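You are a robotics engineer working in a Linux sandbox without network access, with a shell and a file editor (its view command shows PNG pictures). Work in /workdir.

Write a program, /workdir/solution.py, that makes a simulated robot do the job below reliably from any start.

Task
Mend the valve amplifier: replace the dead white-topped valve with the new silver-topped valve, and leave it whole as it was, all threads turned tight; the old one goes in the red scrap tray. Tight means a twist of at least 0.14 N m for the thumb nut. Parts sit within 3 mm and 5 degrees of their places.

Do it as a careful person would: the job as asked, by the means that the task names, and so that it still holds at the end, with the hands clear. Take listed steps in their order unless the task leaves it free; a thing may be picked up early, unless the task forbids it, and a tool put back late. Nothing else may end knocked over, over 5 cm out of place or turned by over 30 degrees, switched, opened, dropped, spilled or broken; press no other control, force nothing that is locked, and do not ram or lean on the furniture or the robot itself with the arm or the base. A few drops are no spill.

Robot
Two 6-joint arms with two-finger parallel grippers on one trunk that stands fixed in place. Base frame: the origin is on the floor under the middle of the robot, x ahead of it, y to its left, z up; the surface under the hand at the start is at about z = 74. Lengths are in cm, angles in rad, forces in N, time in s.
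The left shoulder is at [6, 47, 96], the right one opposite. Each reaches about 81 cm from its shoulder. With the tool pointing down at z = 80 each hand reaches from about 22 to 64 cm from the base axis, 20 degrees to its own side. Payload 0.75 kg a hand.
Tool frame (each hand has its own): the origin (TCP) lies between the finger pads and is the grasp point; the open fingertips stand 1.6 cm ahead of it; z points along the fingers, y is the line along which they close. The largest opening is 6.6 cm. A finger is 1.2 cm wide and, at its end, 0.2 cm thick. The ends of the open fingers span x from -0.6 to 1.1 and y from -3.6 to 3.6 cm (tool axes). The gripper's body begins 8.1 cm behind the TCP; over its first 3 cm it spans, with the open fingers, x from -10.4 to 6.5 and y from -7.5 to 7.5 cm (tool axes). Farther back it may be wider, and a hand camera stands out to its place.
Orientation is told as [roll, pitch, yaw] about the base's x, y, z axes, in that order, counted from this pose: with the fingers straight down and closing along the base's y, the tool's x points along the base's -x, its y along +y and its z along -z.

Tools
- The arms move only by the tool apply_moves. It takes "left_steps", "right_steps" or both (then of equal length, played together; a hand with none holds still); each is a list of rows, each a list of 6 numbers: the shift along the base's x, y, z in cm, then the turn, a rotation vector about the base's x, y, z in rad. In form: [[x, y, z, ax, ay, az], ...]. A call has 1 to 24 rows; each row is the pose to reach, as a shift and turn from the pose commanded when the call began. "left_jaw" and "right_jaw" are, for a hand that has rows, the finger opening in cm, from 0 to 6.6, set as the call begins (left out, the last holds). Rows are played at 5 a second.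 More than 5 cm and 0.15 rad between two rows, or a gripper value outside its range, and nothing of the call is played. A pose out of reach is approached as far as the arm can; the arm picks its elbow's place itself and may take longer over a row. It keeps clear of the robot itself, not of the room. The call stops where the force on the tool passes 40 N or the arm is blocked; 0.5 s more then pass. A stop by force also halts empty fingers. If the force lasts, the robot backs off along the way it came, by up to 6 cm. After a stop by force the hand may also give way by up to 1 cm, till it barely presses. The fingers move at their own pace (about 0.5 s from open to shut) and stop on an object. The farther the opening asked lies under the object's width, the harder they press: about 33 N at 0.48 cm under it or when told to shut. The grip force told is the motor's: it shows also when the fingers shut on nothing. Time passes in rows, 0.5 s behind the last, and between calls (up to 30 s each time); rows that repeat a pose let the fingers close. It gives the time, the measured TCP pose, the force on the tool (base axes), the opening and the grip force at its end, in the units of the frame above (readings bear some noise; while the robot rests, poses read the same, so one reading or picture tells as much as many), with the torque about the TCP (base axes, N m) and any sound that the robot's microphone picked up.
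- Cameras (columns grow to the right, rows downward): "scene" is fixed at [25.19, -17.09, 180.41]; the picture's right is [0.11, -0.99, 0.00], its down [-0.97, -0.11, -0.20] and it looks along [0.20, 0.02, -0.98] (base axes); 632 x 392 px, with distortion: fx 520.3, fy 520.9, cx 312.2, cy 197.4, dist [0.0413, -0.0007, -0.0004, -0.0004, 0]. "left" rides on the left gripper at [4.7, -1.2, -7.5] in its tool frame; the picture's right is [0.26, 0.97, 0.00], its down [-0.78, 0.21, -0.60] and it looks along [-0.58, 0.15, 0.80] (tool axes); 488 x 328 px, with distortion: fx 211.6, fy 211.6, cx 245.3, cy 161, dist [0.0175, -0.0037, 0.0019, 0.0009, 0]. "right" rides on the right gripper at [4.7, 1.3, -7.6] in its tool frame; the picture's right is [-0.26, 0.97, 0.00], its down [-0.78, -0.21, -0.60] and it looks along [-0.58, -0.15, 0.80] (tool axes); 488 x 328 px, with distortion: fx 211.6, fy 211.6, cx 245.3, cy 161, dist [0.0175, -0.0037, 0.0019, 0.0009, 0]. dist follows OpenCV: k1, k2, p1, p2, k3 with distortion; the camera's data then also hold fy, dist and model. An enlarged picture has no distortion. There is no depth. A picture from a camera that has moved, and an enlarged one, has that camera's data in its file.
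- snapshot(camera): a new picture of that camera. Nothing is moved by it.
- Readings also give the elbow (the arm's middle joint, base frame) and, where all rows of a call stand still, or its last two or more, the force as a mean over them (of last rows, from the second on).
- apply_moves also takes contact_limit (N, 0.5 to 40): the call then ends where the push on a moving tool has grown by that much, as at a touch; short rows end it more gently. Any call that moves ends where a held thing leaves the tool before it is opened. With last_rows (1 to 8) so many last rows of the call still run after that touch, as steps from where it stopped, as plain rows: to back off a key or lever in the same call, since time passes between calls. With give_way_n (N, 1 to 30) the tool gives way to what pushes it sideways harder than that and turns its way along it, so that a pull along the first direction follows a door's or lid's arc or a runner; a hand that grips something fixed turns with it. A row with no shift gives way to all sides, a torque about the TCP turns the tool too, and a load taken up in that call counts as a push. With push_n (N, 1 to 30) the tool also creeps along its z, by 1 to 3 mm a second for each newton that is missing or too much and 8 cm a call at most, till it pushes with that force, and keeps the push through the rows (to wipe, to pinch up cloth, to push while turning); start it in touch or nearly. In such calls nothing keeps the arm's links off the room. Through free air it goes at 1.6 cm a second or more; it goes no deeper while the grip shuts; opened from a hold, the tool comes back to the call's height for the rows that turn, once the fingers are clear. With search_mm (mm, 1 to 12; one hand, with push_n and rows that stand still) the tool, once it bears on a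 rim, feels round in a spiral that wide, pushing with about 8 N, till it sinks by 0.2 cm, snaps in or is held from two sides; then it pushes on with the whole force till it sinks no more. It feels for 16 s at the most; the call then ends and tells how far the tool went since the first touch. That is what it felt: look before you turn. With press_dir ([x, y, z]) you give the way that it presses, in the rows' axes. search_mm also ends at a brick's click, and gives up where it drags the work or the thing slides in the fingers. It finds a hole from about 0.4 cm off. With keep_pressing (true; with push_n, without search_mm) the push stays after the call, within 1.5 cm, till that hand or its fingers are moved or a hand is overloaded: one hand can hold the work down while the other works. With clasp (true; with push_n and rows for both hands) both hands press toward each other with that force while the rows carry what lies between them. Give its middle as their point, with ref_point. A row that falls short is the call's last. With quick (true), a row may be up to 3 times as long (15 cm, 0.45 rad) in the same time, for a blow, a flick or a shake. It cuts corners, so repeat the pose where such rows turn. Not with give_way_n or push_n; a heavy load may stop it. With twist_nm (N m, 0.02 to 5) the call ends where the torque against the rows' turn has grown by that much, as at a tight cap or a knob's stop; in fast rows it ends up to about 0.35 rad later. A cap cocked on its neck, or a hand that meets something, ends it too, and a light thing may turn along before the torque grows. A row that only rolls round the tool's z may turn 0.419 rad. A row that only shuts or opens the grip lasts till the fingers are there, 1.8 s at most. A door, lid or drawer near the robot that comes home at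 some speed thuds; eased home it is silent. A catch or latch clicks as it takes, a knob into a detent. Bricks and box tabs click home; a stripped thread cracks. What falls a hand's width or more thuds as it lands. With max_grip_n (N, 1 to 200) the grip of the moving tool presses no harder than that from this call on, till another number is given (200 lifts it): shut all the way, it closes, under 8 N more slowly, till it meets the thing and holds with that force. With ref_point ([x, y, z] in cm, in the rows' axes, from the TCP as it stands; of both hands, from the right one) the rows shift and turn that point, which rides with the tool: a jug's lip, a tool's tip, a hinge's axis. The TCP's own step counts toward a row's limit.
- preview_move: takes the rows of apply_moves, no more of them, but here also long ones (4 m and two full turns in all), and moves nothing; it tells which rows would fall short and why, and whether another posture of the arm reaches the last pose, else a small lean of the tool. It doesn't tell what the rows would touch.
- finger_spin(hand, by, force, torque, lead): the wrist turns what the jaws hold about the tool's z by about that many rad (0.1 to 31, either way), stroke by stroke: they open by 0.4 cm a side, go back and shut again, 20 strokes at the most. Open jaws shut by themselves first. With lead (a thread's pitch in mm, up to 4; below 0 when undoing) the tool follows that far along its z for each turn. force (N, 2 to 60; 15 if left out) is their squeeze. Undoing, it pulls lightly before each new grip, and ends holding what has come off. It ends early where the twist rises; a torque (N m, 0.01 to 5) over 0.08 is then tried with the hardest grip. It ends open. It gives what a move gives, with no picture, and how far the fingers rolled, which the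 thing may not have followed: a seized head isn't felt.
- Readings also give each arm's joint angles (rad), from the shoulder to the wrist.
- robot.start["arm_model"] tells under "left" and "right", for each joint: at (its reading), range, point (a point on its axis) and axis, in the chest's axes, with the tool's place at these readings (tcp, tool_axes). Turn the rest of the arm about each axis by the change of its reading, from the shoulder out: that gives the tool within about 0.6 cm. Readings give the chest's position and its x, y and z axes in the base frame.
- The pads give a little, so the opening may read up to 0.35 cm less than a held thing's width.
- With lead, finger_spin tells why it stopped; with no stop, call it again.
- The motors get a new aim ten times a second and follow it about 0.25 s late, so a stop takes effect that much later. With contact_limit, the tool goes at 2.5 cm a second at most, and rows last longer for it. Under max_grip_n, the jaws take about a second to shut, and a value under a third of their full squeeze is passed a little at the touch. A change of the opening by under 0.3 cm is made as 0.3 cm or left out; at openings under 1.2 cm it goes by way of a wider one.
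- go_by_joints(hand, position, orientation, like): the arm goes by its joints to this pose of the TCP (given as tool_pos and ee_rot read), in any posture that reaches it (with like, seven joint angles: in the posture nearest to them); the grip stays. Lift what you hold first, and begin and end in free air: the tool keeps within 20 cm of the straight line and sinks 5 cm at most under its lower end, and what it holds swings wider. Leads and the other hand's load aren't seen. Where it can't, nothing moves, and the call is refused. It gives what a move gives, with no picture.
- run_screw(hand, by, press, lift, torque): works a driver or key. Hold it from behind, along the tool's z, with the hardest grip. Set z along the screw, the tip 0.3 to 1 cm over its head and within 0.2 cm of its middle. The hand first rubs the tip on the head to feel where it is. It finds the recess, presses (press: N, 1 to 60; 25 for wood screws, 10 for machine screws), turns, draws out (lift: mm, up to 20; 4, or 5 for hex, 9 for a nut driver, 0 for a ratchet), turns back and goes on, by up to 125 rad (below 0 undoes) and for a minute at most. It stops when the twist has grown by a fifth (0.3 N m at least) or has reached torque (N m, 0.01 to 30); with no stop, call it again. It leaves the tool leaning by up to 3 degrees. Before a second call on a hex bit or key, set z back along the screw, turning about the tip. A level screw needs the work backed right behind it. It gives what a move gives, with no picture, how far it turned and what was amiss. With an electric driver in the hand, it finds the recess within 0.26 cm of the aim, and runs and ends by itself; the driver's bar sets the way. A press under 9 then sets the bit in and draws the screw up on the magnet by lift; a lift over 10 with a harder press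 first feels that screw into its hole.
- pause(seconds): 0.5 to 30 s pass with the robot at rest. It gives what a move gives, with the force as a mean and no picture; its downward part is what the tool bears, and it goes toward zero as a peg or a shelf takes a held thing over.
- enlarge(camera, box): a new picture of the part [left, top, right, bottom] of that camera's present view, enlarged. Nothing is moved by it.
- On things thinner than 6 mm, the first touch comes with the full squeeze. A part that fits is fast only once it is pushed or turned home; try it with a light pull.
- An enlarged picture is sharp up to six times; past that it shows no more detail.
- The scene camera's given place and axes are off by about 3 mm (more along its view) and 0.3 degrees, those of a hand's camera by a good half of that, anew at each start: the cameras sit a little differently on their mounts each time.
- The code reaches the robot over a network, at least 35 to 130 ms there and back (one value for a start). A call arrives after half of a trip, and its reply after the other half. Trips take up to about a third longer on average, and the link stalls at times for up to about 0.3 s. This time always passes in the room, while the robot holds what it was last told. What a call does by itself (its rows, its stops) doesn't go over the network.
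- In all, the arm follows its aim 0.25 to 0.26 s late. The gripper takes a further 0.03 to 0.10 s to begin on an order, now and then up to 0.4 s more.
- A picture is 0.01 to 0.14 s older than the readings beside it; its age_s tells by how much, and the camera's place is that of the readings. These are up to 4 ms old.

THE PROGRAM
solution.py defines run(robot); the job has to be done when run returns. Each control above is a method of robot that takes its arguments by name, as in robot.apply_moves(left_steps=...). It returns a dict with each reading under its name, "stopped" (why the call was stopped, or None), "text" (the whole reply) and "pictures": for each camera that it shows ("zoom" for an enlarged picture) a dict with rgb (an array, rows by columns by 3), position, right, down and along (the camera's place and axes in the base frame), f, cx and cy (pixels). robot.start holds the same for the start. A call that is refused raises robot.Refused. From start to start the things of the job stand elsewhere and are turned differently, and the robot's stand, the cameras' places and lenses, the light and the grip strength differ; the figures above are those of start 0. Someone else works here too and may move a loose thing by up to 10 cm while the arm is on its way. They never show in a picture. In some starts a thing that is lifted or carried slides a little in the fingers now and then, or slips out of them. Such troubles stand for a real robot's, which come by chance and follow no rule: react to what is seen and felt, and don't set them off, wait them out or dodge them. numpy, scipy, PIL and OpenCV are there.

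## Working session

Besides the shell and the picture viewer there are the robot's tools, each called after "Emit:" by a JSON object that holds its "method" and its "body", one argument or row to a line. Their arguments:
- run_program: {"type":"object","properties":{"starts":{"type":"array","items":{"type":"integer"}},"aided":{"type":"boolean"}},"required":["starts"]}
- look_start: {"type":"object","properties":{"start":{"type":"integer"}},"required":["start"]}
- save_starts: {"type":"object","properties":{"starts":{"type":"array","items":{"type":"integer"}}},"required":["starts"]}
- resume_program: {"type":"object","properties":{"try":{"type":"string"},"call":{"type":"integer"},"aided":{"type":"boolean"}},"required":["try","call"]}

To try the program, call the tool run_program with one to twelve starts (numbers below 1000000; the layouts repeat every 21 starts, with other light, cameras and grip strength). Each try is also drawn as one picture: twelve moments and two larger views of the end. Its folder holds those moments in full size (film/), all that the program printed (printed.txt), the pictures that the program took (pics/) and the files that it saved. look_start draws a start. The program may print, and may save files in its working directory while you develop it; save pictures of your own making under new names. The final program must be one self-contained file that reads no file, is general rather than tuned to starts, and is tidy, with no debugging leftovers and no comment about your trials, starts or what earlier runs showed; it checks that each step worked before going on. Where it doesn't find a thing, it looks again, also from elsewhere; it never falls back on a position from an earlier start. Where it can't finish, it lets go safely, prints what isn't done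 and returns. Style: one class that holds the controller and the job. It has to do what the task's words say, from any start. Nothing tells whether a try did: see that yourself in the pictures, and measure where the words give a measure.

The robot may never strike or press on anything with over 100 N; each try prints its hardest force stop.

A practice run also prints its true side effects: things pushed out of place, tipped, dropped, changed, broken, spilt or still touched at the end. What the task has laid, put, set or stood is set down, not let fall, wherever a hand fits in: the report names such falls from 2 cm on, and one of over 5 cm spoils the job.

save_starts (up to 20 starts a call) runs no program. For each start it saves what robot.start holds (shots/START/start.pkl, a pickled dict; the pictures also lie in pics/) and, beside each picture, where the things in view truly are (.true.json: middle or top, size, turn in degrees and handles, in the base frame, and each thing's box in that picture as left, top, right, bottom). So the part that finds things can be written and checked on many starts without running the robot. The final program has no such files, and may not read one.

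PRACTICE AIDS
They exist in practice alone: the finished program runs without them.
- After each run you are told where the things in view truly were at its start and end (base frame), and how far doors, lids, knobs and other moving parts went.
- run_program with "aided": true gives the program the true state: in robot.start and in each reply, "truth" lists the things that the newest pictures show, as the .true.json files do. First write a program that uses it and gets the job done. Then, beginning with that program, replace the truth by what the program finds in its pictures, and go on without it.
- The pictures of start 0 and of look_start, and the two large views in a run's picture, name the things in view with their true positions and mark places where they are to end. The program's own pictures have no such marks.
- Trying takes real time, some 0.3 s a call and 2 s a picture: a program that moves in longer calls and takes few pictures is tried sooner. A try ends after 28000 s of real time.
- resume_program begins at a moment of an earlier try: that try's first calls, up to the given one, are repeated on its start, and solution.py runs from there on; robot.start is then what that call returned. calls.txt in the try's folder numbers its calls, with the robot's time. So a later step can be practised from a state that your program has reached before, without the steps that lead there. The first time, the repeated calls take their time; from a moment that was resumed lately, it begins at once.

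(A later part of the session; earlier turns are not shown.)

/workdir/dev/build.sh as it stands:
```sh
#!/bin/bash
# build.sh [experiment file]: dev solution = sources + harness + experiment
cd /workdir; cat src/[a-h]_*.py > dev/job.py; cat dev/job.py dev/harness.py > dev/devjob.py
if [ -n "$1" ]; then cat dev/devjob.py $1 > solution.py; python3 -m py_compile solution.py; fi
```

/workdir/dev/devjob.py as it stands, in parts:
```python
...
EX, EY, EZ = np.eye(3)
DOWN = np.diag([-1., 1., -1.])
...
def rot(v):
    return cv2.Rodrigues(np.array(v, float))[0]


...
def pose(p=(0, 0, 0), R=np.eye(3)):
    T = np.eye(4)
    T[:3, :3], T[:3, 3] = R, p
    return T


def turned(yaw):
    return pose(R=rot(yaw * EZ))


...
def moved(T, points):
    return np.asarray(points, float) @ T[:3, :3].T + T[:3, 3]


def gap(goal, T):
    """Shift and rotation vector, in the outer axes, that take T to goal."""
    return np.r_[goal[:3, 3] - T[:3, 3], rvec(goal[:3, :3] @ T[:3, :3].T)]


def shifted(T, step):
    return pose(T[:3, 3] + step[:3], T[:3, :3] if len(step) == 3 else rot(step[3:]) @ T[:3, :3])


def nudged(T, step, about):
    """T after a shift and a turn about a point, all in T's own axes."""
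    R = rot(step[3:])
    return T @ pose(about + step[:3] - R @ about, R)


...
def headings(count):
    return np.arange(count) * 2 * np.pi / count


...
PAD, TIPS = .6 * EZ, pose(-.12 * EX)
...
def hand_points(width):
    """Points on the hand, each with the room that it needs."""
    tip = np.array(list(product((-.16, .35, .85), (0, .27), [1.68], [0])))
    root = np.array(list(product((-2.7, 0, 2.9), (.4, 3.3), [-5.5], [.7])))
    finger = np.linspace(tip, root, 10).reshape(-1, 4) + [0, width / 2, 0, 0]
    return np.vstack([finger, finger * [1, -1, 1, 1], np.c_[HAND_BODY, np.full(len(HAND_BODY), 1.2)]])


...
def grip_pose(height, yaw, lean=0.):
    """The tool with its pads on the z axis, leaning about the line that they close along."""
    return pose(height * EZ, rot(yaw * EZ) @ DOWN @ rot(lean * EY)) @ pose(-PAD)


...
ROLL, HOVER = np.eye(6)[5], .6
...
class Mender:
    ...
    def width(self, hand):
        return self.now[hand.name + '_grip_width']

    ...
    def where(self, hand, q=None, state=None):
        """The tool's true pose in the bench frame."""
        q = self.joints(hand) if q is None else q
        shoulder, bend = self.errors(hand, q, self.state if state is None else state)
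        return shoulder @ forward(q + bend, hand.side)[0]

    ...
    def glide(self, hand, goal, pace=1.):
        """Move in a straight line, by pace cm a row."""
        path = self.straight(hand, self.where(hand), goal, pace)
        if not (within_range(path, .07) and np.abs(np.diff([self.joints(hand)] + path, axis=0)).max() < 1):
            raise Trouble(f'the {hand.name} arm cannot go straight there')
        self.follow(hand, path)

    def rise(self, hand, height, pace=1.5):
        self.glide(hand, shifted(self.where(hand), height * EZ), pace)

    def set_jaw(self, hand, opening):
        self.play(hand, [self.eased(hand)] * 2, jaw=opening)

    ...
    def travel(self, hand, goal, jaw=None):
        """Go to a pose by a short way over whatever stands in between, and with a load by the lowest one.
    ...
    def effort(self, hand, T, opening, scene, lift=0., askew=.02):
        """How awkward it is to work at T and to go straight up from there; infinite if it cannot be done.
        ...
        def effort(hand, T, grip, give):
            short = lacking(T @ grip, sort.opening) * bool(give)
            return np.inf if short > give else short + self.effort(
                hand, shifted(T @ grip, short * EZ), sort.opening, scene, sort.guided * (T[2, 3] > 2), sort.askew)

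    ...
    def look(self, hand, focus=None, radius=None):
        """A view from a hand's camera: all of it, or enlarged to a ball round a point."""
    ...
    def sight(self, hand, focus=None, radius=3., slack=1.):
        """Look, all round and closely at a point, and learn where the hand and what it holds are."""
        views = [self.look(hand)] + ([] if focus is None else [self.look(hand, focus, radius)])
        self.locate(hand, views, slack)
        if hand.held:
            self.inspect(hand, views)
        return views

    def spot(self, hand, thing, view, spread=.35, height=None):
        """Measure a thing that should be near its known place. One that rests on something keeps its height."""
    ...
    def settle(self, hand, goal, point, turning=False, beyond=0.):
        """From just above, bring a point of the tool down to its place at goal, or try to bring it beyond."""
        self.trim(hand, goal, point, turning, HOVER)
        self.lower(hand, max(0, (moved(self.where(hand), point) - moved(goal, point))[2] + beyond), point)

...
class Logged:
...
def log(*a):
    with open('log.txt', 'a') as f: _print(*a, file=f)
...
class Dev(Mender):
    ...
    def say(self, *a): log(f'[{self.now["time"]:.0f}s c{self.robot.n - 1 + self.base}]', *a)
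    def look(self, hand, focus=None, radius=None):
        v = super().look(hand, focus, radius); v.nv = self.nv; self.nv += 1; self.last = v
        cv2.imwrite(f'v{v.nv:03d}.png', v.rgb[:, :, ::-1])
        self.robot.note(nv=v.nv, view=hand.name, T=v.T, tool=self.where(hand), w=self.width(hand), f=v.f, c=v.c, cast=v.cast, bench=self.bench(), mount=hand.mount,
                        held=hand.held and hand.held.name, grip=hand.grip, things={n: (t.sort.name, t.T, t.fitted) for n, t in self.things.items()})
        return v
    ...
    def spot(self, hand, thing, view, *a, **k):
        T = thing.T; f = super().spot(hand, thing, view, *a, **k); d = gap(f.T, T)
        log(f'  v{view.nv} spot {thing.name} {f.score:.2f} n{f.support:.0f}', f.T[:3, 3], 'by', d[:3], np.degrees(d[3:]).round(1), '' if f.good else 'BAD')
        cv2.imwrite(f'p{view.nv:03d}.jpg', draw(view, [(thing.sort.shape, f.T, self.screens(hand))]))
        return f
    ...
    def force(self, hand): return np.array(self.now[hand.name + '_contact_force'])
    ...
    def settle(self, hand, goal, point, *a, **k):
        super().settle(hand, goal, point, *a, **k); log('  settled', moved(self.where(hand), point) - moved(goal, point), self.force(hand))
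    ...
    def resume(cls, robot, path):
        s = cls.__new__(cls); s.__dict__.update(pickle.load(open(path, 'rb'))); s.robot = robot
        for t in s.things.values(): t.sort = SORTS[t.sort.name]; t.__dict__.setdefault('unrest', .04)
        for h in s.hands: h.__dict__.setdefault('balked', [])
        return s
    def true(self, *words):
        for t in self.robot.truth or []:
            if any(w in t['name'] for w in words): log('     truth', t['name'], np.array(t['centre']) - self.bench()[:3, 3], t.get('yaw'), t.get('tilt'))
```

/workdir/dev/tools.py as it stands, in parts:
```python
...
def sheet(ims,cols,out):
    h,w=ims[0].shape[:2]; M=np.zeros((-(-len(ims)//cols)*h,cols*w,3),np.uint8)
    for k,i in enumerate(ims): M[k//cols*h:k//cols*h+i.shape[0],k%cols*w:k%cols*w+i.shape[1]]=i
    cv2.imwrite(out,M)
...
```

Emit:
{"method": "resume_program", "body": {
  "try": "072_start216",
  "call": 797,
  "aided": true
}}

```text
start 216: the program crashed; ended at 1091 s after 0 calls; force stops 0; side effects: none; picture: runs/073_start216/film.png
truly, at the start (base frame, cm): valve cage middle [45.7, -5.0, 82.6], turned -90.0 degrees; silver-topped valve middle [61.4, -30.6, 75.5], turned 145.0 degrees; thumb nut middle [45.7, 2.8, 88.2], turned -90.0 degrees; thumb nut middle [45.7, -12.8, 88.2], turned -90.0 degrees; dead white-topped valve middle [45.7, -7.4, 81.1], turned -90.0 degrees; amp scrap top [46.0, 18.2, 74.4], turned -90.0 degrees; red scrap tray middle [46.0, 18.2, 75.4], turned -90.0 degrees; amplifier chassis middle [48.0, -5.0, 81.3], turned -90.0 degrees
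truly, at the end (base frame, cm): valve retainer middle [45.6, -5.0, 85.1], turned -90.0 degrees; valve cage middle [34.3, -7.1, 76.8], turned -84.0 degrees; silver-topped valve middle [45.7, -2.6, 81.1], turned -90.0 degrees; silver-topped valve middle [45.7, -7.4, 81.1], turned -1.0 degrees; push-on cap middle [45.7, 0.6, 86.1], turned -92.0 degrees; push-on cap middle [45.7, -10.6, 86.3], turned -92.0 degrees; thumb nut middle [34.6, 10.9, 74.7], turned -141.0 degrees; thumb nut middle [34.0, -26.1, 74.7], turned -180.0 degrees; dead white-topped valve middle [45.8, 18.1, 75.9], turned -178.0 degrees; amp scrap top [46.0, 18.2, 74.4], turned -90.0 degrees; pickup cover middle [51.5, 51.5, 74.9], turned -90.0 degrees; red scrap tray middle [46.0, 18.2, 75.4], turned -90.0 degrees; cream coil middle [47.5, 64.0, 74.6], turned -86.0 degrees
Traceback (most recent call last):
  File "solution.py", line 1885, in run
    m = setup(robot); h = m.right
  File "solution.py", line 1868, in setup
    r = Logged(robot); m = Dev(r)
                           ~~~^^^
  File "solution.py", line 685, in __init__
    self.right, self.left = self.new_hand('right', 1), self.new_hand('left', -1)
                            ~~~~~~~~~~~~~^^^^^^^^^^^^
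  File "solution.py", line 713, in new_hand
    picture = self.now['pictures'][name]
              ~~~~~~~~~~~~~~~~~~~~^^^^^^
KeyError: 'right'
```

```bash
cd /workdir && python3 - <<'E'
s=open('/tmp/e1.py').read()
s=s.replace("r = Logged(robot); m = Dev(r)","r = Logged(robot); r.start = dict(r.start); r.start['pictures'] = {n: r.snapshot(camera=n)['pictures'][n] for n in ('left', 'right')}; m = Dev(r)")
open('/tmp/e1.py','w').write(s)
E
bash dev/build.sh /tmp/e1.py
```

```text
(no output)
```

Emit:
{"method": "resume_program", "body": {
  "try": "072_start216",
  "call": 797,
  "aided": true
}}

```text
start 216: the program ran to its end; ended at 1132 s after 29 calls; force stops 0; side effects: none; picture: runs/074_start216/film.png
truly, at the start (base frame, cm): valve cage middle [45.7, -5.0, 82.6], turned -90.0 degrees; silver-topped valve middle [61.4, -30.6, 75.5], turned 145.0 degrees; thumb nut middle [45.7, 2.8, 88.2], turned -90.0 degrees; thumb nut middle [45.7, -12.8, 88.2], turned -90.0 degrees; dead white-topped valve middle [45.7, -7.4, 81.1], turned -90.0 degrees; amp scrap top [46.0, 18.2, 74.4], turned -90.0 degrees; red scrap tray middle [46.0, 18.2, 75.4], turned -90.0 degrees; amplifier chassis middle [48.0, -5.0, 81.3], turned -90.0 degrees
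truly, at the end (base frame, cm): valve retainer middle [45.6, -5.0, 85.1], turned -90.0 degrees; valve cage middle [34.3, -7.1, 76.8], turned -84.0 degrees; silver-topped valve middle [45.7, -2.6, 81.1], turned -90.0 degrees; silver-topped valve middle [45.7, -7.4, 81.1], turned -1.0 degrees; push-on cap middle [45.7, 0.6, 86.1], turned -92.0 degrees; push-on cap middle [45.7, -10.6, 86.3], turned -92.0 degrees; thumb nut middle [34.6, 10.9, 74.7], turned -141.0 degrees; thumb nut middle [34.0, -26.1, 74.7], turned -180.0 degrees; dead white-topped valve middle [45.8, 18.1, 75.9], turned -178.0 degrees; amp scrap top [46.0, 18.2, 74.4], turned -90.0 degrees; amplifier chassis middle [47.9, -5.0, 81.3], turned -90.0 degrees; red scrap tray middle [46.0, 18.2, 75.4], turned -90.0 degrees; pickup cover middle [51.5, 51.5, 74.9], turned -90.0 degrees; cream coil middle [47.5, 64.0, 74.6], turned -86.0 degrees
```

```bash
cd /workdir && cat runs/074_start216/log.txt | cut -c1-400; cat > /tmp/sheet.py <<'E'
import sys,cv2,numpy as np
d,cols,scale=sys.argv[1],int(sys.argv[2]),float(sys.argv[3])
ims=[]
for f in sys.argv[4:]:
    im=cv2.imread(f'/workdir/runs/{d}/{f}')
    if im is None: continue
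    im=cv2.resize(im,(int(488*scale),int(328*scale)),interpolation=cv2.INTER_AREA if scale<1 else cv2.INTER_CUBIC)
    im=(255*(im/255.)**.6).astype(np.uint8)
    cv2.putText(im,f,(4,16),0,.5,(0,255,255),1); ims.append(im)
while len(ims)%cols: ims.append(ims[0]*0)
cv2.imwrite('/tmp/sheet.png',np.vstack([np.hstack(ims[i:i+cols]) for i in range(0,len(ims),cols)]))
E
python3 /tmp/sheet.py 074_start216 3 1 v003.png v005.png v007.png v009.png v011.png v013.png; ls runs/074_start216
```

```text
  mount left 0.92 [-0.02 -0.05  0.09]
  mount right 0.95 [ 0.09  0.09 -0.23]
  v2 locate r 0.77 n182 far 2.0 [ 0.28 -0.36  0.29] [-0.6  1.4 -3.1] 
{'name': 'valve cage', 'centre': [34.3, -7.1, 76.8], 'size': [18.0, 5.6, 9.8], 'yaw': -84.0, 'tilt': 90, 'foot_top_z': [74.0, 79.6]}
  v4 locate r 0.76 n266 far 0.7 [-0.14 -0.02  0.02] [-0.4  0.2 -0.2] 
{'name': 'valve cage', 'centre': [34.3, -7.1, 76.8], 'size': [18.0, 5.6, 9.8], 'yaw': -84.0, 'tilt': 90, 'foot_top_z': [74.0, 79.6]}
  v6 locate r 0.79 n281 far 1.1 [-0.15 -0.   -0.12] [ 0.2 -0.3  0.1] 
{'name': 'valve cage', 'centre': [34.3, -7.1, 76.8], 'size': [18.0, 5.6, 9.8], 'yaw': -84.0, 'tilt': 90, 'foot_top_z': [74.0, 79.6]}
  v8 locate r 0.68 n252 far 1.0 [-0.18 -0.01 -0.12] [-0.3 -0.  -0.1] 
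{'name': 'valve cage', 'centre': [34.3, -7.1, 76.8], 'size': [18.0, 5.6, 9.8], 'yaw': -84.0, 'tilt': 90, 'foot_top_z': [74.0, 79.6]}
  v10 locate r 0.71 n290 far 2.2 [ 0.06 -0.25  0.15] [0.  0.4 0.3] 
{'name': 'valve cage', 'centre': [34.3, -7.1, 76.8], 'size': [18.0, 5.6, 9.8], 'yaw': -84.0, 'tilt': 90, 'foot_top_z': [74.0, 79.6]}
  v12 locate r 0.71 n335 far 1.5 [ 0.   -0.02 -0.14] [ 0.  -0.4 -0.1] 
{'name': 'valve cage', 'centre': [34.3, -7.1, 76.8], 'size': [18.0, 5.6, 9.8], 'yaw': -84.0, 'tilt': 90, 'foot_top_z': [74.0, 79.6]}
[1130s c29] CHECKPOINT a
calls.txt
d002.jpg
d004.jpg
d006.jpg
d008.jpg
d010.jpg
d012.jpg
film
film.png
log.pkl
log.txt
pics
printed.txt
solution.py
state_a.pkl
v000.png
v001.png
v002.png
v003.png
v004.png
v005.png
v006.png
v007.png
v008.png
v009.png
v010.png
v011.png
v012.png
v013.png
```

View /tmp/sheet.png

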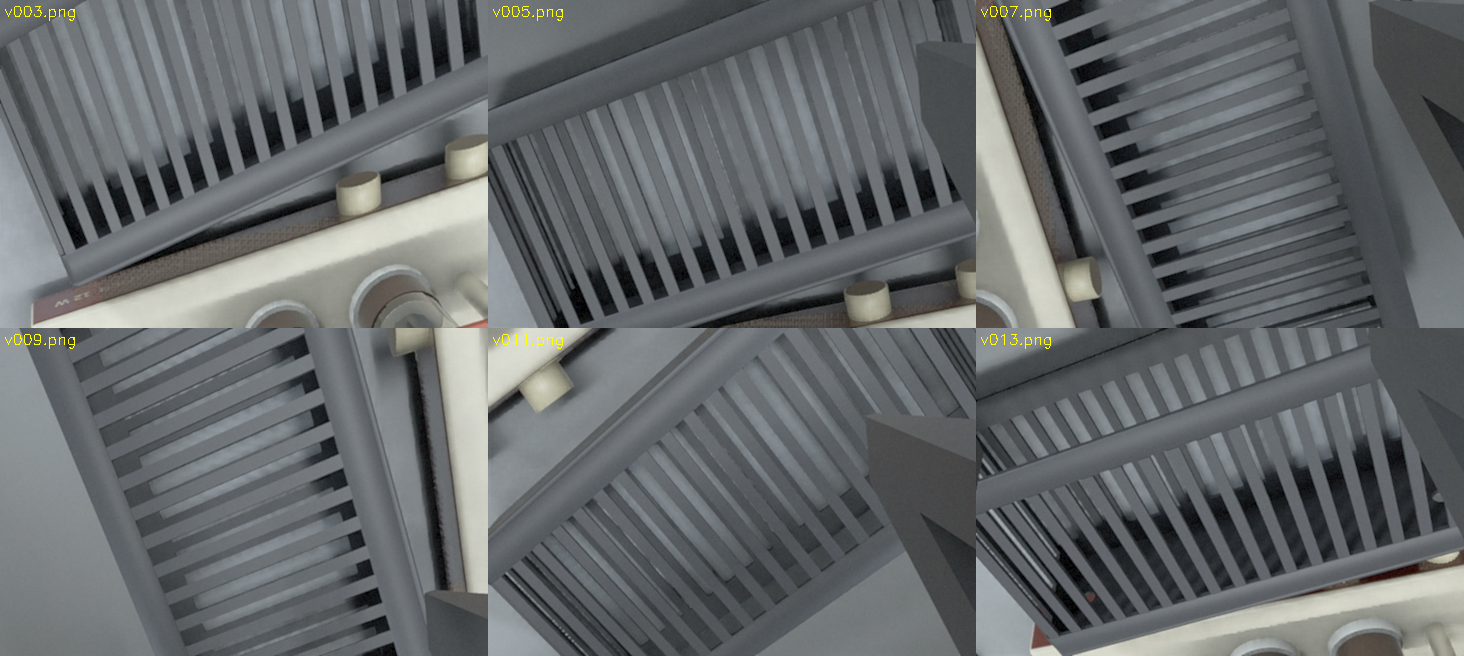

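```bash
cd /workdir && cat > /tmp/e2.py <<'E'

def run(robot):
    r = Logged(robot); m = Dev.resume(r, '/workdir/runs/074_start216/state_a.pkl'); h = m.right
    cage = m.things['cage']
    mid = np.array([34.3 - 45.7, -2.1, 0])
    cage.T = pose(mid + 2.8 * EZ) @ turned(.105) @ pose(R=rot(np.pi / 2 * EY)) @ pose(-4.85 * EZ)
    for dy, jaw in ((0, 3.0), (.3, 3.0), (.6, 3.0)):
        G = pose(mid) @ turned(.105) @ pose([0, dy, 0]) @ grip_pose(5.6 + 1.08, 0)
        m.travel(h, shifted(G, 3 * EZ), jaw=jaw)
        v = m.sight(h, mid + 5 * EZ, 5)
        m.spot(h, cage, v[0], .4)
        m.glide(h, shifted(G, HOVER * EZ), .5)
        m.settle(h, G, PAD, beyond=.7)
        m.say('down', gap(m.where(h), G)[:3], m.force(h))
        m.sight(h, moved(m.where(h), 1.5 * EZ), 3)
        m.set_jaw(h, 0)
        m.say('shut', m.width(h), gap(m.where(h), G)[:3], m.force(h))
        m.look(h, moved(m.where(h), 1.5 * EZ), 3)
        m.true('cage')
        m.set_jaw(h, jaw)
        m.rise(h, 3)
E
cp runs/074_start216/state_a.pkl /tmp/state_a.pkl; bash dev/build.sh /tmp/e2.py; tail -3 runs/074_start216/calls.txt; cat /tmp/t1.py | head -20
```

```text
824 1130.5 s apply_moves
825 1130.6 s enlarge
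826 1131.5 s enlarge
import sys, time; sys.path.insert(0, '/workdir/dev')
from mock import *
class Stop(Exception): pass
def trial(start, xyz=None):
    m = mock(start); v = m.things['new valve']; v.T = lying(m, *(xyz or VALVES[start])); out = []
    real = m.plan
    def plan(*a):
        t = time.time(); p = real(*a); out.append(f'plan {p.cost:.2f} {time.time()-t:.1f}s'); return p
    m.plan = plan
    def take(thing, p):
        if p.cost == np.inf: raise Trouble('no grip')
        m._p = p; return p.hand, p.goal
    m.take = take
    def set_down(hand, goal):
        v.T = goal; out.append(f'relaid by {hand.name} at {moved(m.bench(), goal[:3,3])[:2]} z {goal[:3,2]}')
    m.set_down = set_down
    m.forget = lambda thing, T: setattr(thing, 'T', T)
    m.use = lambda h: h
    m.travel = lambda hand, T, jaw=None: out.append(f'shove {hand.name} from {moved(m.bench(), T[:3,3])}')
    m.sight = m.glide = m.rise = m.settle = lambda *a, **k: None
```

Emit:
{"method": "resume_program", "body": {
  "try": "074_start216",
  "call": 826,
  "aided": true
}}

```text
start 216: the program ran to its end; ended at 1169 s after 45 calls; force stops 0; side effects: none; picture: runs/075_start216/film.png
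truly, at the start (base frame, cm): valve cage middle [45.7, -5.0, 82.6], turned -90.0 degrees; silver-topped valve middle [61.4, -30.6, 75.5], turned 145.0 degrees; thumb nut middle [45.7, 2.8, 88.2], turned -90.0 degrees; thumb nut middle [45.7, -12.8, 88.2], turned -90.0 degrees; dead white-topped valve middle [45.7, -7.4, 81.1], turned -90.0 degrees; amp scrap top [46.0, 18.2, 74.4], turned -90.0 degrees; red scrap tray middle [46.0, 18.2, 75.4], turned -90.0 degrees; amplifier chassis middle [48.0, -5.0, 81.3], turned -90.0 degrees
truly, at the end (base frame, cm): valve retainer middle [45.6, -5.0, 85.1], turned -90.0 degrees; valve cage middle [34.4, -7.5, 76.8], turned -83.0 degrees; silver-topped valve middle [45.7, -2.6, 81.1], turned -90.0 degrees; silver-topped valve middle [45.7, -7.4, 81.1], turned -1.0 degrees; push-on cap middle [45.7, 0.6, 86.1], turned -92.0 degrees; push-on cap middle [45.7, -10.6, 86.3], turned -92.0 degrees; thumb nut middle [34.6, 10.9, 74.7], turned -141.0 degrees; thumb nut middle [34.0, -26.1, 74.7], turned -180.0 degrees; dead white-topped valve middle [45.8, 18.1, 75.9], turned -178.0 degrees; amp scrap top [46.0, 18.2, 74.4], turned -90.0 degrees; amplifier chassis middle [47.9, -5.0, 81.3], turned -90.0 degrees; red scrap tray middle [46.0, 18.2, 75.4], turned -90.0 degrees; pickup cover middle [51.5, 51.5, 74.9], turned -90.0 degrees; cream coil middle [47.5, 64.0, 74.6], turned -86.0 degrees
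```

```bash
cd /workdir && cat runs/075_start216/log.txt | cut -c1-200; ls runs/075_start216/v*.png | xargs -n1 basename | paste -s; python3 /tmp/sheet.py 075_start216 3 1 v017.png v018.png v022.png v023.png v027.png v028.png
```

```text
  v14 locate r 0.73 n284 far 0.8 [ 0.01  0.12 -0.  ] [ 0.  -0.1  0.1] 
  v14 spot cage 0.82 n102 [-16.31  -2.66   2.79] by [-0.08 -0.05 -0.01] [ 0.  -0.4  0.5] 
  trim [-0.05  0.01  0.42] -> [0.03 0.05 0.32] [ 0.1 -0.2 -0.1] 1 calls
  settled [-0.02 -0.01  0.03] [-2.8 -4.1 12.3]
[1140s c38] down [-0.02 -0.01  0.03] [-2.8 -4.1 12.3]
  v16 locate r 0.73 n204 far 0.8 [ 0.05 -0.02 -0.05] [ 0.1 -0.1  0. ] 
[1142s c41] shut 0.0 [-0.01  0.16  0.04] [-0.1  0.5 -0.8]
     truth valve cage [-11.33  -3.28   2.9 ] -83.0 90
  v19 locate r 0.75 n276 far 1.3 [-0.13 -0.01 -0.01] [-0.3  0.2 -0.1] 
  v19 spot cage 0.84 n110 [-16.29  -3.76   2.81] by [ 0.02 -1.1   0.01] [ 0.3 -0.4  0.2] 
  trim [-0.03  0.09  0.49] -> [0.1  0.12 0.42] [ 0.1 -0.1  0.2] 1 calls
  settled [-0.03 -0.07  0.02] [-1.1 -3.4 11.6]
[1152s c53] down [-0.03 -0.06  0.02] [-1.1 -3.4 11.6]
  v21 locate r 0.71 n204 far 1.1 [0.06 0.12 0.01] [ 0.3 -0.1 -0.3] 
[1154s c56] shut 0.0 [0.03 0.15 0.08] [ 1.1  3.3 -0.6]
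     truth valve cage [-11.33  -3.46   2.86] -83.0 90
  v24 locate r 0.75 n283 far 0.9 [ 0.04 -0.06 -0.08] [-0.2 -0.1  0.1] 
  v24 spot cage 0.84 n110 [-16.23  -4.01   2.8 ] by [ 0.06 -0.24 -0.  ] [ 0.3 -0.3  0. ] 
  trim [-0.01 -0.06  0.5 ] -> [0.08 0.11 0.36] [ 0.3 -0.3 -0.1] 1 calls
  settled [-0.1   0.13  0.01] [-5.  -6.6  9.3]
[1164s c68] down [-0.1   0.13  0.01] [-5.  -6.6  9.3]
  v26 locate r 0.71 n181 far 0.5 [-0.05  0.02 -0.01] [0.1 0.  0. ] 
[1166s c71] shut 0.0 [-0.02  0.12  0.01] [ 2.4  3.1 -1.3]
     truth valve cage [-11.24  -2.36   2.86] -83.0 90
v014.png	v015.png	v016.png	v017.png	v018.png	v019.png	v020.png	v021.png	v022.png	v023.png	v024.png	v025.png	v026.png	v027.png	v028.png
```

View /tmp/sheet.png

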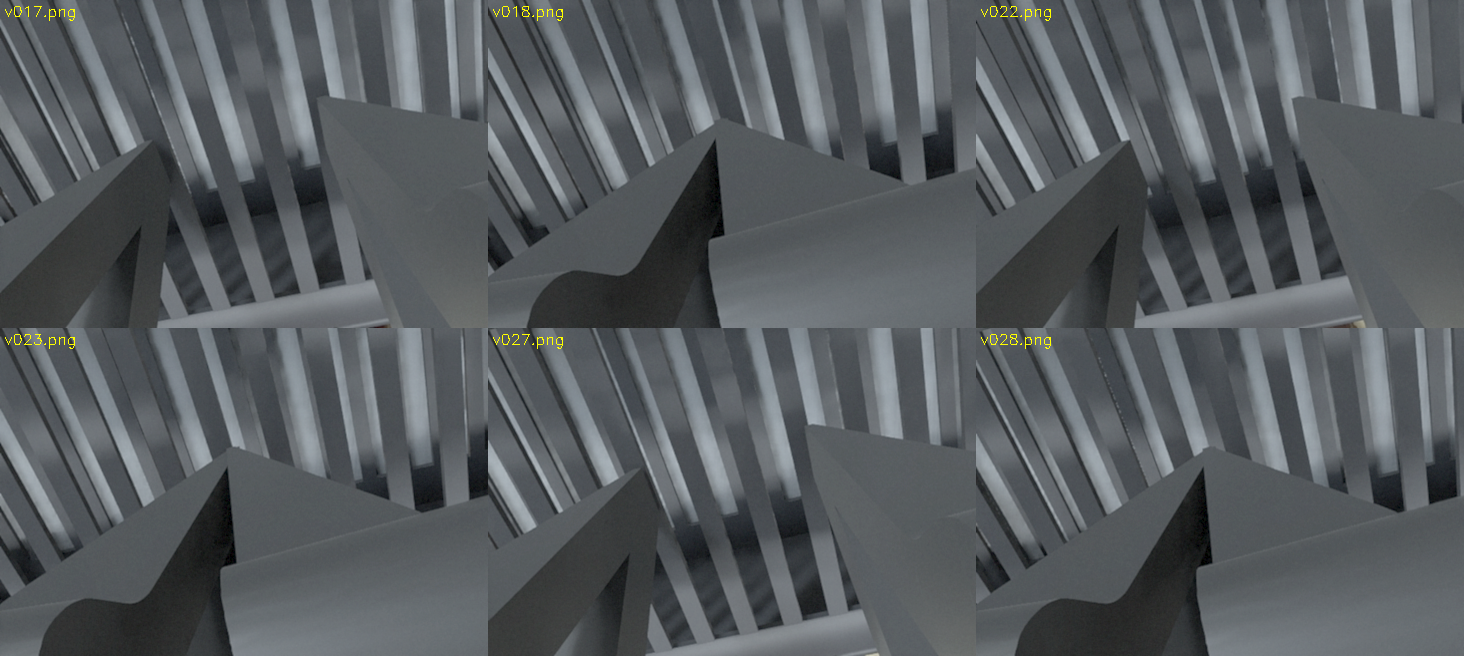

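```bash
cd /workdir && cat > /tmp/e3.py <<'E'

def run(robot):
    r = Logged(robot); m = Dev.resume(r, '/workdir/runs/074_start216/state_a.pkl'); h = m.right
    cage = m.things['cage']
    mid = np.array([34.3 - 45.7, -2.1, 0])
    cage.T = pose(mid + 2.8 * EZ) @ turned(.105) @ pose(R=rot(np.pi / 2 * EY)) @ pose(-4.85 * EZ)
    D, DELTA = .8, .3
    def at(theta, delta):
        C = nudged(cage.T, np.r_[0, 0, 0, 0, -theta, 0], 2.8 * EX)
        lean = .1 + .25 * theta
        R = rot(-lean * cage.T[:3, 1]) @ rot(.105 * EZ) @ DOWN
        tip = moved(C, [-2.8 + delta - .38 * abs(np.sin(theta - lean)), 0, D])
        return pose(tip, R) @ pose([-.33, 0, -1.68])
    m.travel(h, shifted(at(0, 0), 3 * EZ), jaw=3)
    v = m.sight(h, mid + 5 * EZ, 5)
    m.spot(h, cage, v[0], .4)
    m.glide(h, shifted(at(0, 0), HOVER * EZ), .5)
    m.settle(h, at(0, 0), PAD, beyond=DELTA)
    for theta in np.arange(1, 11) * np.pi / 20:
        m.glide(h, at(theta, DELTA), .3)
        m.look(h)
        m.say(f'{np.degrees(theta):.0f}', gap(m.where(h), at(theta, 0))[:3], m.force(h), [(t['centre'], t['yaw'], t.get('tilt')) for t in r.truth if 'cage' in t['name']])
    m.glide(h, at(np.pi / 2, -2), .5)
    m.rise(h, 12)
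    m.look(h); m.true('cage')
E
bash dev/build.sh /tmp/e3.py
```

```text
(no output)
```

Emit:
{"method": "resume_program", "body": {
  "try": "074_start216",
  "call": 826,
  "aided": true
}}

```text
start 216: the program crashed; ended at 1156 s after 29 calls; force stops 0; side effects: none; picture: runs/076_start216/film.png
truly, at the start (base frame, cm): valve cage middle [45.7, -5.0, 82.6], turned -90.0 degrees; silver-topped valve middle [61.4, -30.6, 75.5], turned 145.0 degrees; thumb nut middle [45.7, 2.8, 88.2], turned -90.0 degrees; thumb nut middle [45.7, -12.8, 88.2], turned -90.0 degrees; dead white-topped valve middle [45.7, -7.4, 81.1], turned -90.0 degrees; amp scrap top [46.0, 18.2, 74.4], turned -90.0 degrees; red scrap tray middle [46.0, 18.2, 75.4], turned -90.0 degrees; amplifier chassis middle [48.0, -5.0, 81.3], turned -90.0 degrees
truly, at the end (base frame, cm): valve retainer middle [45.6, -5.0, 85.1], turned -90.0 degrees; valve cage middle [34.2, -7.1, 76.8], turned -84.0 degrees; silver-topped valve middle [45.7, -2.6, 81.1], turned -90.0 degrees; silver-topped valve middle [45.7, -7.4, 81.1], turned -1.0 degrees; push-on cap middle [45.7, 0.6, 86.1], turned -92.0 degrees; push-on cap middle [45.7, -10.6, 86.3], turned -92.0 degrees; thumb nut middle [34.6, 10.9, 74.7], turned -141.0 degrees; thumb nut middle [34.0, -26.1, 74.7], turned -180.0 degrees; dead white-topped valve middle [45.8, 18.1, 75.9], turned -178.0 degrees; amp scrap top [46.0, 18.2, 74.4], turned -90.0 degrees; amplifier chassis middle [47.9, -5.0, 81.3], turned -90.0 degrees; red scrap tray middle [46.0, 18.2, 75.4], turned -90.0 degrees; pickup cover middle [51.5, 51.5, 74.9], turned -90.0 degrees; cream coil middle [47.5, 64.0, 74.6], turned -86.0 degrees
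Traceback (most recent call last):
  File "solution.py", line 1885, in run
    m.glide(h, at(theta, DELTA), .3)
    ~~~~~~~^^^^^^^^^^^^^^^^^^^^^^^^^
  File "solution.py", line 840, in glide
    self.follow(hand, path)
    ~~~~~~~~~~~^^^^^^^^^^^^
  File "solution.py", line 820, in follow
    self.play(hand, commands, jaw)
    ~~~~~~~~~^^^^^^^^^^^^^^^^^^^^^
  File "solution.py", line 1844, in play
    try: super().play(hand, commands, jaw)
         ~~~~~~~~~~~~^^^^^^^^^^^^^^^^^^^^^
  File "solution.py", line 811, in play
    raise Trouble(f'the {hand.name} arm was stopped ({self.now["stopped"] or "out of reach"})')
<run_path>.Trouble: the right arm was stopped (out of reach)
```

```bash
cd /workdir && cat $(ls -d runs/* | tail -1)/log.txt | cut -c1-200
```

```text
  v14 locate r 0.75 n284 far 0.8 [-0.04  0.12 -0.05] [ 0.1  0.  -0.1] 
  v14 spot cage 0.67 n142 [-16.27  -2.55   2.81] by [-0.05  0.06  0.01] [ 0.1 -0.3  0.3] 
  trim [ 0.03 -0.05  0.48] -> [0.14 0.03 0.53] [ 0.2 -0.  -0.1] 7 calls
  settled [ 0.02 -0.19  0.06] [-3.5 -5.3  6.5]
[1146s c45] 9 [0.34 0.01 0.07] [ 5.9  8.9 -2.6] [([34.2, -7.1, 76.8], -84.0, 90)]
[1148s c47] 18 [ 0.23  0.08 -0.05] [ 5.3 10.  -4.3] [([34.2, -7.1, 76.8], -84.0, 90)]
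[1149s c49] 27 [ 0.24  0.12 -0.05] [ 4.4  9.2 -3.7] [([34.2, -7.1, 76.8], -84.0, 90)]
[1150s c51] 36 [ 0.23  0.12 -0.09] [ 3.9  9.4 -5.4] [([34.2, -7.1, 76.8], -84.0, 90)]
[1152s c53] 45 [0.32 0.15 0.04] [ 2.9  8.7 -4.2] [([34.2, -7.1, 76.8], -84.0, 90)]
[1154s c55] 54 [ 0.28 -0.02 -0.23] [0.5 1.  3.8] [([34.2, -7.1, 76.8], -84.0, 90)]
[1155s c57] 63 [ 0.49  0.03 -0.08] [0.7 0.6 4.2] [([34.2, -7.1, 76.8], -84.0, 90)]
     STOPPED: None ['time: 1156.4', "right hand out of reach, approached as far as the arm can: row 2 (row 2: the arm would meet the robot's body; short by 0.4 cm and 0.017 rad)", "right joints allow 
```

```bash
cd /workdir && sed -i 's/D, DELTA = .8, .3/D, DELTA = 1.2, .8/; s/np.arange(1, 11) \* np.pi \/ 20/np.arange(1, 17) * np.pi \/ 32/; s/lean = .1 + .25 \* theta/lean = .05 * theta/' /tmp/e3.py && bash dev/build.sh /tmp/e3.py
```

```text
(no output)
```

Emit:
{"method": "resume_program", "body": {
  "try": "074_start216",
  "call": 826,
  "aided": true
}}

```text
start 216: the program ran to its end; ended at 1171 s after 45 calls; force stops 0; side effects: none; picture: runs/077_start216/film.png
truly, at the start (base frame, cm): valve cage middle [45.7, -5.0, 82.6], turned -90.0 degrees; silver-topped valve middle [61.4, -30.6, 75.5], turned 145.0 degrees; thumb nut middle [45.7, 2.8, 88.2], turned -90.0 degrees; thumb nut middle [45.7, -12.8, 88.2], turned -90.0 degrees; dead white-topped valve middle [45.7, -7.4, 81.1], turned -90.0 degrees; amp scrap top [46.0, 18.2, 74.4], turned -90.0 degrees; red scrap tray middle [46.0, 18.2, 75.4], turned -90.0 degrees; amplifier chassis middle [48.0, -5.0, 81.3], turned -90.0 degrees
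truly, at the end (base frame, cm): valve retainer middle [45.6, -5.0, 85.1], turned -90.0 degrees; valve cage middle [34.2, -6.6, 76.8], turned -81.0 degrees; silver-topped valve middle [45.7, -2.6, 81.1], turned -90.0 degrees; silver-topped valve middle [45.7, -7.4, 81.1], turned -1.0 degrees; push-on cap middle [45.7, 0.6, 86.1], turned -92.0 degrees; push-on cap middle [45.7, -10.6, 86.3], turned -92.0 degrees; thumb nut middle [34.6, 10.9, 74.7], turned -141.0 degrees; thumb nut middle [34.0, -26.1, 74.7], turned -180.0 degrees; dead white-topped valve middle [45.8, 18.1, 75.9], turned -178.0 degrees; amp scrap top [46.0, 18.2, 74.4], turned -90.0 degrees; amplifier chassis middle [47.9, -5.0, 81.3], turned -90.0 degrees; red scrap tray middle [46.0, 18.2, 75.4], turned -90.0 degrees; pickup cover middle [51.5, 51.5, 74.9], turned -90.0 degrees; cream coil middle [47.5, 64.0, 74.6], turned -86.0 degrees
```

```bash
cd /workdir && cat $(ls -d runs/* | tail -1)/log.txt | cut -c1-200
```

```text
  v14 locate r 0.77 n297 far 0.8 [-0.05  0.12 -0.03] [ 0.   0.  -0.1] 
  v14 spot cage 0.65 n142 [-16.3   -2.55   2.83] by [-0.08  0.06  0.03] [ 0.  -0.1  0. ] 
  trim [-0.09  0.02  0.46] -> [0.1  0.09 0.35] [ 0.  -0.7  0.8] 2 calls
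  settled [0.05 0.08 0.09] [-3.4 -5.1 12.2]
[1142s c41] 6 [ 0.64  0.13 -0.05] [ 3.9  2.7 15.9] [([34.3, -7.1, 76.8], -84.0, 90)]
[1144s c43] 11 [ 0.84  0.08 -0.1 ] [7.4 9.5 0.8] [([34.1, -7.2, 76.8], -84.0, 90)]
[1145s c45] 17 [ 1.26  0.14 -0.14] [ 6.1  5.1 14.1] [([34.1, -7.2, 76.8], -84.0, 90)]
[1147s c47] 22 [ 0.95  0.16 -0.1 ] [ 5.9  6.4 -0.3] [([33.8, -7.3, 76.8], -85.0, 90)]
[1149s c49] 28 [1.18 0.31 0.06] [ 5.4  6.7 13.8] [([33.7, -7.3, 76.9], -85.0, 89)]
[1151s c51] 34 [1.43 0.34 0.2 ] [ 6.   5.3 15.8] [([33.6, -7.3, 77.1], -85.0, 86)]
[1153s c53] 39 [1.7  0.39 0.43] [ 3.6  1.4 16.8] [([33.4, -7.3, 77.3], -85.0, 84)]
[1155s c55] 45 [1.74 0.4  0.68] [ 1.9 -2.9 18.5] [([33.1, -7.3, 77.7], -85.0, 79)]
[1158s c57] 51 [1.55 0.49 0.96] [ 0.1 -2.5 26.6] [([32.6, -7.3, 78.2], -85.0, 72)]
[1160s c59] 56 [ 0.46  0.15 -0.56] [0.4 0.9 4.2] [([34.2, -6.6, 76.8], -81.0, 90)]
[1161s c61] 62 [ 0.68  0.1  -0.5 ] [0.7 1.7 4.6] [([34.2, -6.6, 76.8], -81.0, 90)]
[1162s c63] 68 [ 0.72  0.09 -0.39] [1.3 1.6 4.3] [([34.2, -6.6, 76.8], -81.0, 90)]
[1163s c65] 73 [ 0.7   0.08 -0.44] [1.  1.7 3.1] [([34.2, -6.6, 76.8], -81.0, 90)]
[1164s c67] 79 [ 0.74  0.08 -0.18] [1.  0.8 4.2] [([34.2, -6.6, 76.8], -81.0, 90)]
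[1166s c69] 84 [ 0.76  0.03 -0.18] [1.1 1.7 2.8] [([34.2, -6.6, 76.8], -81.0, 90)]
[1167s c71] 90 [ 0.78  0.08 -0.04] [1.  1.4 3.8] [([34.2, -6.6, 76.8], -81.0, 90)]
     truth valve cage [-11.44  -1.57   2.89] -81.0 90
```

```bash
cd /workdir && cat > /tmp/e4.py <<'E'

def run(robot):
    r = Logged(robot); m = Dev.resume(r, '/workdir/runs/074_start216/state_a.pkl')
    cage = m.things['cage']
    mid = np.array([34.3 - 45.7, -2.1, 0])
    cage.T = pose(mid + 2.8 * EZ) @ turned(.105) @ pose(R=rot(np.pi / 2 * EY)) @ pose(-4.85 * EZ)
    X, Z, PRESS, SHIFT = 1., 8.5, .7, 3 * EX
    scene = m.scene(without=cage)
    def cage_at(theta):
        return shifted(nudged(cage.T, np.r_[0, 0, 0, 0, -theta, 0], 2.8 * EX), SHIFT * theta / (np.pi / 2))
    def at(hand, R, theta, press):
        C = cage_at(theta); out = -hand.side * C[:3, 1]
        tips = hand_points(0)[:, :3] @ R.T
        corner = tips[np.argmin(tips @ out)]
        return pose(moved(C, [X, -hand.side * (9 - press), Z]) - corner, R)
    Rs = {}
    for hand in m.hands:
        options = []
        for lean, turn, yaw in product((.6, .8, 1), headings(4), (0, .4, -.4)):
            R = rot((.105 + yaw) * EZ) @ rot(hand.side * lean * EX) @ rot(turn * EZ) @ DOWN
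            cost = sum(m.effort(hand, at(hand, R, theta, p), 0, scene) for theta, p in ((0, -2), (.8, 0), (1.57, -2))) + abs(lean - .8)
            options.append((cost, lean, turn, yaw, R))
        options.sort(key=lambda o: o[0]); log([np.round(o[:4], 2) for o in options[:6]])
        Rs[hand.name] = options[0][-1]
    for hand in m.hands:
        T = at(hand, Rs[hand.name], 0, -1.5)
        m.travel(hand, shifted(T, 7 * EZ), jaw=0)
        v = m.sight(hand)
        m.glide(hand, shifted(T, 1.5 * EZ)); m.glide(hand, T, .5)
        m.sight(hand)
    def tell(label):
        m.look(m.right); t = [(t['centre'], t['yaw'], t.get('tilt')) for t in r.truth if 'cage' in t['name']]
        m.say(label, *[x for h in m.hands for x in (gap(m.where(h), at(h, Rs[h.name], theta, 0))[:3], m.force(h))], t)
    theta = 0
    for p in (0, PRESS):
        for hand in m.hands: m.glide(hand, at(hand, Rs[hand.name], 0, p), .4)
    tell('pressed')
    for theta in np.arange(1, 9) * np.pi / 16:
        for hand in m.hands: m.glide(hand, at(hand, Rs[hand.name], theta, PRESS), .5)
        tell(f'{np.degrees(theta):.0f}')
    for p in (0, -1.5):
        for hand in m.hands: m.glide(hand, at(hand, Rs[hand.name], theta, p), .4)
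    tell('let go')
    for hand in m.hands: m.rise(hand, 5)
    tell('up')
E
bash dev/build.sh /tmp/e4.py
```

```text
(no output)
```

Emit:
{"method": "resume_program", "body": {
  "try": "074_start216",
  "call": 826,
  "aided": true
}}

```text
start 216: the program ran to its end; ended at 1185 s after 47 calls; force stops 0; side effects: none; picture: runs/078_start216/film.png
truly, at the start (base frame, cm): valve cage middle [45.7, -5.0, 82.6], turned -90.0 degrees; silver-topped valve middle [61.4, -30.6, 75.5], turned 145.0 degrees; thumb nut middle [45.7, 2.8, 88.2], turned -90.0 degrees; thumb nut middle [45.7, -12.8, 88.2], turned -90.0 degrees; dead white-topped valve middle [45.7, -7.4, 81.1], turned -90.0 degrees; amp scrap top [46.0, 18.2, 74.4], turned -90.0 degrees; red scrap tray middle [46.0, 18.2, 75.4], turned -90.0 degrees; amplifier chassis middle [48.0, -5.0, 81.3], turned -90.0 degrees
truly, at the end (base frame, cm): valve retainer middle [45.6, -5.0, 85.1], turned -90.0 degrees; valve cage middle [34.1, -7.5, 76.8], turned -83.0 degrees; silver-topped valve middle [45.7, -2.6, 81.1], turned -90.0 degrees; silver-topped valve middle [45.7, -7.4, 81.1], turned -1.0 degrees; push-on cap middle [45.7, 0.6, 86.1], turned -92.0 degrees; push-on cap middle [45.7, -10.6, 86.3], turned -92.0 degrees; thumb nut middle [34.6, 10.9, 74.7], turned -141.0 degrees; thumb nut middle [34.0, -26.1, 74.7], turned -180.0 degrees; dead white-topped valve middle [45.8, 18.1, 75.9], turned -178.0 degrees; amp scrap top [46.0, 18.2, 74.4], turned -90.0 degrees; amplifier chassis middle [47.9, -5.0, 81.3], turned -90.0 degrees; red scrap tray middle [46.0, 18.2, 75.4], turned -90.0 degrees
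```

```bash
cd /workdir && cat $(ls -d runs/* | tail -1)/log.txt | cut -c1-260
```

```text
[array([0.25, 0.8 , 0.  , 0.  ]), array([0.3, 0.8, 0. , 0.4]), array([0.52, 0.6 , 4.71, 0.  ]), array([0.69, 0.8 , 4.71, 0.  ]), array([0.7 , 0.8 , 3.14, 0.4 ]), array([0.7 , 0.8 , 4.71, 0.4 ])]
[array([0.17, 0.8 , 0.  , 0.  ]), array([0.64, 0.8 , 4.71, 0.  ]), array([0.72, 0.6 , 1.57, 0.  ]), array([0.76, 0.8 , 1.57, 0.  ]), array([0.77, 0.8 , 3.14, 0.  ]), array([1.58, 1.  , 4.71, 0.  ])]
  v14 locate r 0.78 n84 far 1.6 [0.05 0.1  0.1 ] [0.5 0.9 0. ] 
  v15 locate r 0.70 n36 far 0.7 [0.02 0.02 0.02] [-0.1 -0.1  0.3] 
  v16 locate l 0.84 n79 far 1.6 [ 0.02  0.   -0.41] [ 0.5 -1.9  0. ] 
  v17 locate l 0.80 n22 far 0.5 [-0.07 -0.05 -0.  ] [-0.2  0.2 -0.2] 
[1154s c44] pressed [ 0.1   0.37 -0.25] [-4.3 -4.2  3.9] [ 0.38 -0.12 -0.39] [-6.2  9.2  4.3] [([34.4, -6.9, 76.8], -84.0, 90)]
[1158s c47] 11 [ 0.23  0.35 -0.08] [ 6.7  0.3 -7.2] [ 0.65 -0.16 -0.21] [ 6.7 -4.  -9.2] [([34.4, -7.0, 76.8], -84.0, 90)]
[1160s c50] 22 [ 0.27  0.26 -0.04] [ 8.1  0.1 -7.6] [ 0.68 -0.15 -0.17] [ 6.9 -3.3 -8.6] [([34.3, -7.1, 76.8], -83.0, 90)]
[1163s c53] 34 [-0.18  0.78  0.01] [ 5.8  3.5 -6.8] [ 0.32 -0.77  0.09] [ 7.2 -7.2 -7.1] [([34.1, -7.5, 76.8], -83.0, 90)]
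[1166s c56] 45 [-0.13  0.7   0.05] [ 7.1  2.9 -6.8] [ 0.14 -0.87  0.18] [ 7.6 -6.3 -6.8] [([34.1, -7.5, 76.8], -83.0, 90)]
[1169s c59] 56 [-0.02  0.72  0.08] [ 7.7  2.9 -5.4] [ 0.11 -0.82  0.22] [ 7.4 -7.3 -5.9] [([34.1, -7.5, 76.8], -83.0, 90)]
[1171s c62] 68 [-0.02  0.67  0.07] [ 6.7  3.3 -4.8] [ 0.29 -0.78  0.24] [ 8.1 -8.  -5.9] [([34.1, -7.5, 76.8], -83.0, 90)]
[1174s c65] 79 [ 0.03  0.6  -0.01] [ 6.8  2.3 -5.1] [ 0.13 -0.82  0.28] [ 7.1 -6.3 -5.6] [([34.1, -7.5, 76.8], -83.0, 90)]
[1176s c68] 90 [0.09 0.73 0.14] [ 6.   2.3 -6.8] [ 0.24 -0.77  0.17] [ 6.9 -7.9 -7. ] [([34.1, -7.5, 76.8], -83.0, 90)]
[1182s c73] let go [ 0.22 -1.47  0.12] [ 6.4  3.3 -7.4] [-0.13  1.29  0.29] [ 5.5 -8.  -6.1] [([34.1, -7.5, 76.8], -83.0, 90)]
[1185s c76] up [ 0.29 -1.54  5.27] [ 0.2  0.9 -6.7] [-0.13  1.48  5.5 ] [-1.9 -0.7 -6.4] [([34.1, -7.5, 76.8], -83.0, 90)]
```

```bash
cd /workdir && sed -i 's/X, Z, PRESS, SHIFT = 1., 8.5, .7, 3 \* EX/X, Z, PRESS, SHIFT = 1., 8.3, 2., 3 * EX/; s/for p in (0, PRESS):/for p in (0, PRESS \/ 2, PRESS):/; s/for p in (0, -1.5):/for p in (PRESS \/ 2, 0, -1.5):/' /tmp/e4.py && bash dev/build.sh /tmp/e4.py
```

```text
(no output)
```

Emit:
{"method": "resume_program", "body": {
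  "try": "074_start216",
  "call": 826,
  "aided": true
}}

```text
start 216: the program ran to its end; ended at 1200 s after 51 calls; force stops 0; side effects: none; picture: runs/079_start216/film.png
truly, at the start (base frame, cm): valve cage middle [45.7, -5.0, 82.6], turned -90.0 degrees; silver-topped valve middle [61.4, -30.6, 75.5], turned 145.0 degrees; thumb nut middle [45.7, 2.8, 88.2], turned -90.0 degrees; thumb nut middle [45.7, -12.8, 88.2], turned -90.0 degrees; dead white-topped valve middle [45.7, -7.4, 81.1], turned -90.0 degrees; amp scrap top [46.0, 18.2, 74.4], turned -90.0 degrees; red scrap tray middle [46.0, 18.2, 75.4], turned -90.0 degrees; amplifier chassis middle [48.0, -5.0, 81.3], turned -90.0 degrees
truly, at the end (base frame, cm): valve retainer middle [45.6, -5.0, 85.1], turned -90.0 degrees; valve cage middle [27.9, -8.7, 76.8], turned -83.0 degrees; silver-topped valve middle [45.7, -2.6, 81.1], turned -90.0 degrees; silver-topped valve middle [45.7, -7.4, 81.1], turned -1.0 degrees; push-on cap middle [45.7, 0.6, 86.1], turned -92.0 degrees; push-on cap middle [45.7, -10.6, 86.3], turned -92.0 degrees; thumb nut middle [34.6, 10.9, 74.7], turned -141.0 degrees; thumb nut middle [34.0, -26.1, 74.7], turned -180.0 degrees; dead white-topped valve middle [45.8, 18.1, 75.9], turned -178.0 degrees; amp scrap top [46.0, 18.2, 74.4], turned -90.0 degrees; amplifier chassis middle [47.9, -5.0, 81.3], turned -90.0 degrees; red scrap tray middle [46.0, 18.2, 75.4], turned -90.0 degrees
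```

```bash
cd /workdir && tail -12 $(ls -d runs/* | tail -1)/log.txt | cut -c1-260; python3 /tmp/sheet.py $(basename $(ls -d runs/* | tail -1)) 3 1 v018.png v020.png v022.png v024.png v026.png v028.png
```

```text
  v17 locate l 0.75 n17 far 0.8 [-0.14 -0.06 -0.06] [ 0.3 -0.5 -0.4] 
[1157s c46] pressed [ 0.44 -0.42 -0.27] [-20.1 -23.7  17.7] [ 0.72 -0.79 -0.85] [-9.7 17.6  6.3] [([34.3, -7.6, 76.8], -84.0, 90)]
[1161s c49] 11 [ 0.85 -0.59 -1.34] [  5.6 -11.1  -8.6] [ 1.39 -0.99 -0.45] [ 5.   3.1 -9.7] [([34.7, -7.9, 77.3], -83.0, 90)]
[1165s c52] 22 [ 1.06 -0.04 -0.37] [11.  -6.1 -7.8] [ 1.61 -0.38 -0.85] [  7.3   2.6 -11. ] [([34.6, -7.4, 77.4], -83.0, 84)]
[1169s c55] 34 [ 1.13  0.1  -0.38] [ 9.3 -7.3 -7.7] [ 1.95 -0.17 -0.97] [  7.3   2.9 -10.4] [([34.4, -7.2, 77.9], -84.0, 78)]
[1173s c58] 45 [ 1.13  0.07 -0.46] [ 7.5 -8.3 -6.1] [ 1.77 -0.26 -0.89] [  5.1   5.  -10.2] [([33.6, -7.5, 78.2], -83.0, 73)]
[1177s c61] 56 [ 1.36 -0.01 -0.4 ] [ 9.  -9.4 -6.6] [ 1.88 -0.36 -0.92] [ 8.   3.1 -7. ] [([33.0, -7.7, 78.4], -83.0, 69)]
[1181s c64] 68 [ 1.42  0.02 -0.43] [ 9.3 -8.1 -7. ] [ 1.7  -0.37 -0.92] [ 7.3  4.9 -7.8] [([31.8, -7.9, 78.6], -82.0, 66)]
[1185s c67] 79 [ 1.17  0.05 -0.46] [ 10.2 -10.1  -6.4] [ 2.22 -0.24 -0.79] [ 6.7  5.9 -5.8] [([30.8, -7.9, 78.7], -84.0, 65)]
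[1189s c70] 90 [ 1.16  0.08 -0.46] [ 9.4 -9.5 -6. ] [ 2.01 -0.26 -0.86] [ 4.6  5.6 -8.3] [([29.3, -8.1, 78.6], -84.0, 68)]
[1197s c77] let go [ 0.16 -1.47 -0.02] [ 6.2  3.2 -6. ] [-0.11  1.38  0.23] [ 5.2 -8.2 -5. ] [([27.9, -8.7, 76.8], -83.0, 90)]
[1200s c80] up [ 0.13 -1.55  5.  ] [-0.1  1.7 -6.1] [0.01 1.37 5.41] [-1.  -0.8 -5.6] [([27.9, -8.7, 76.8], -83.0, 90)]
```

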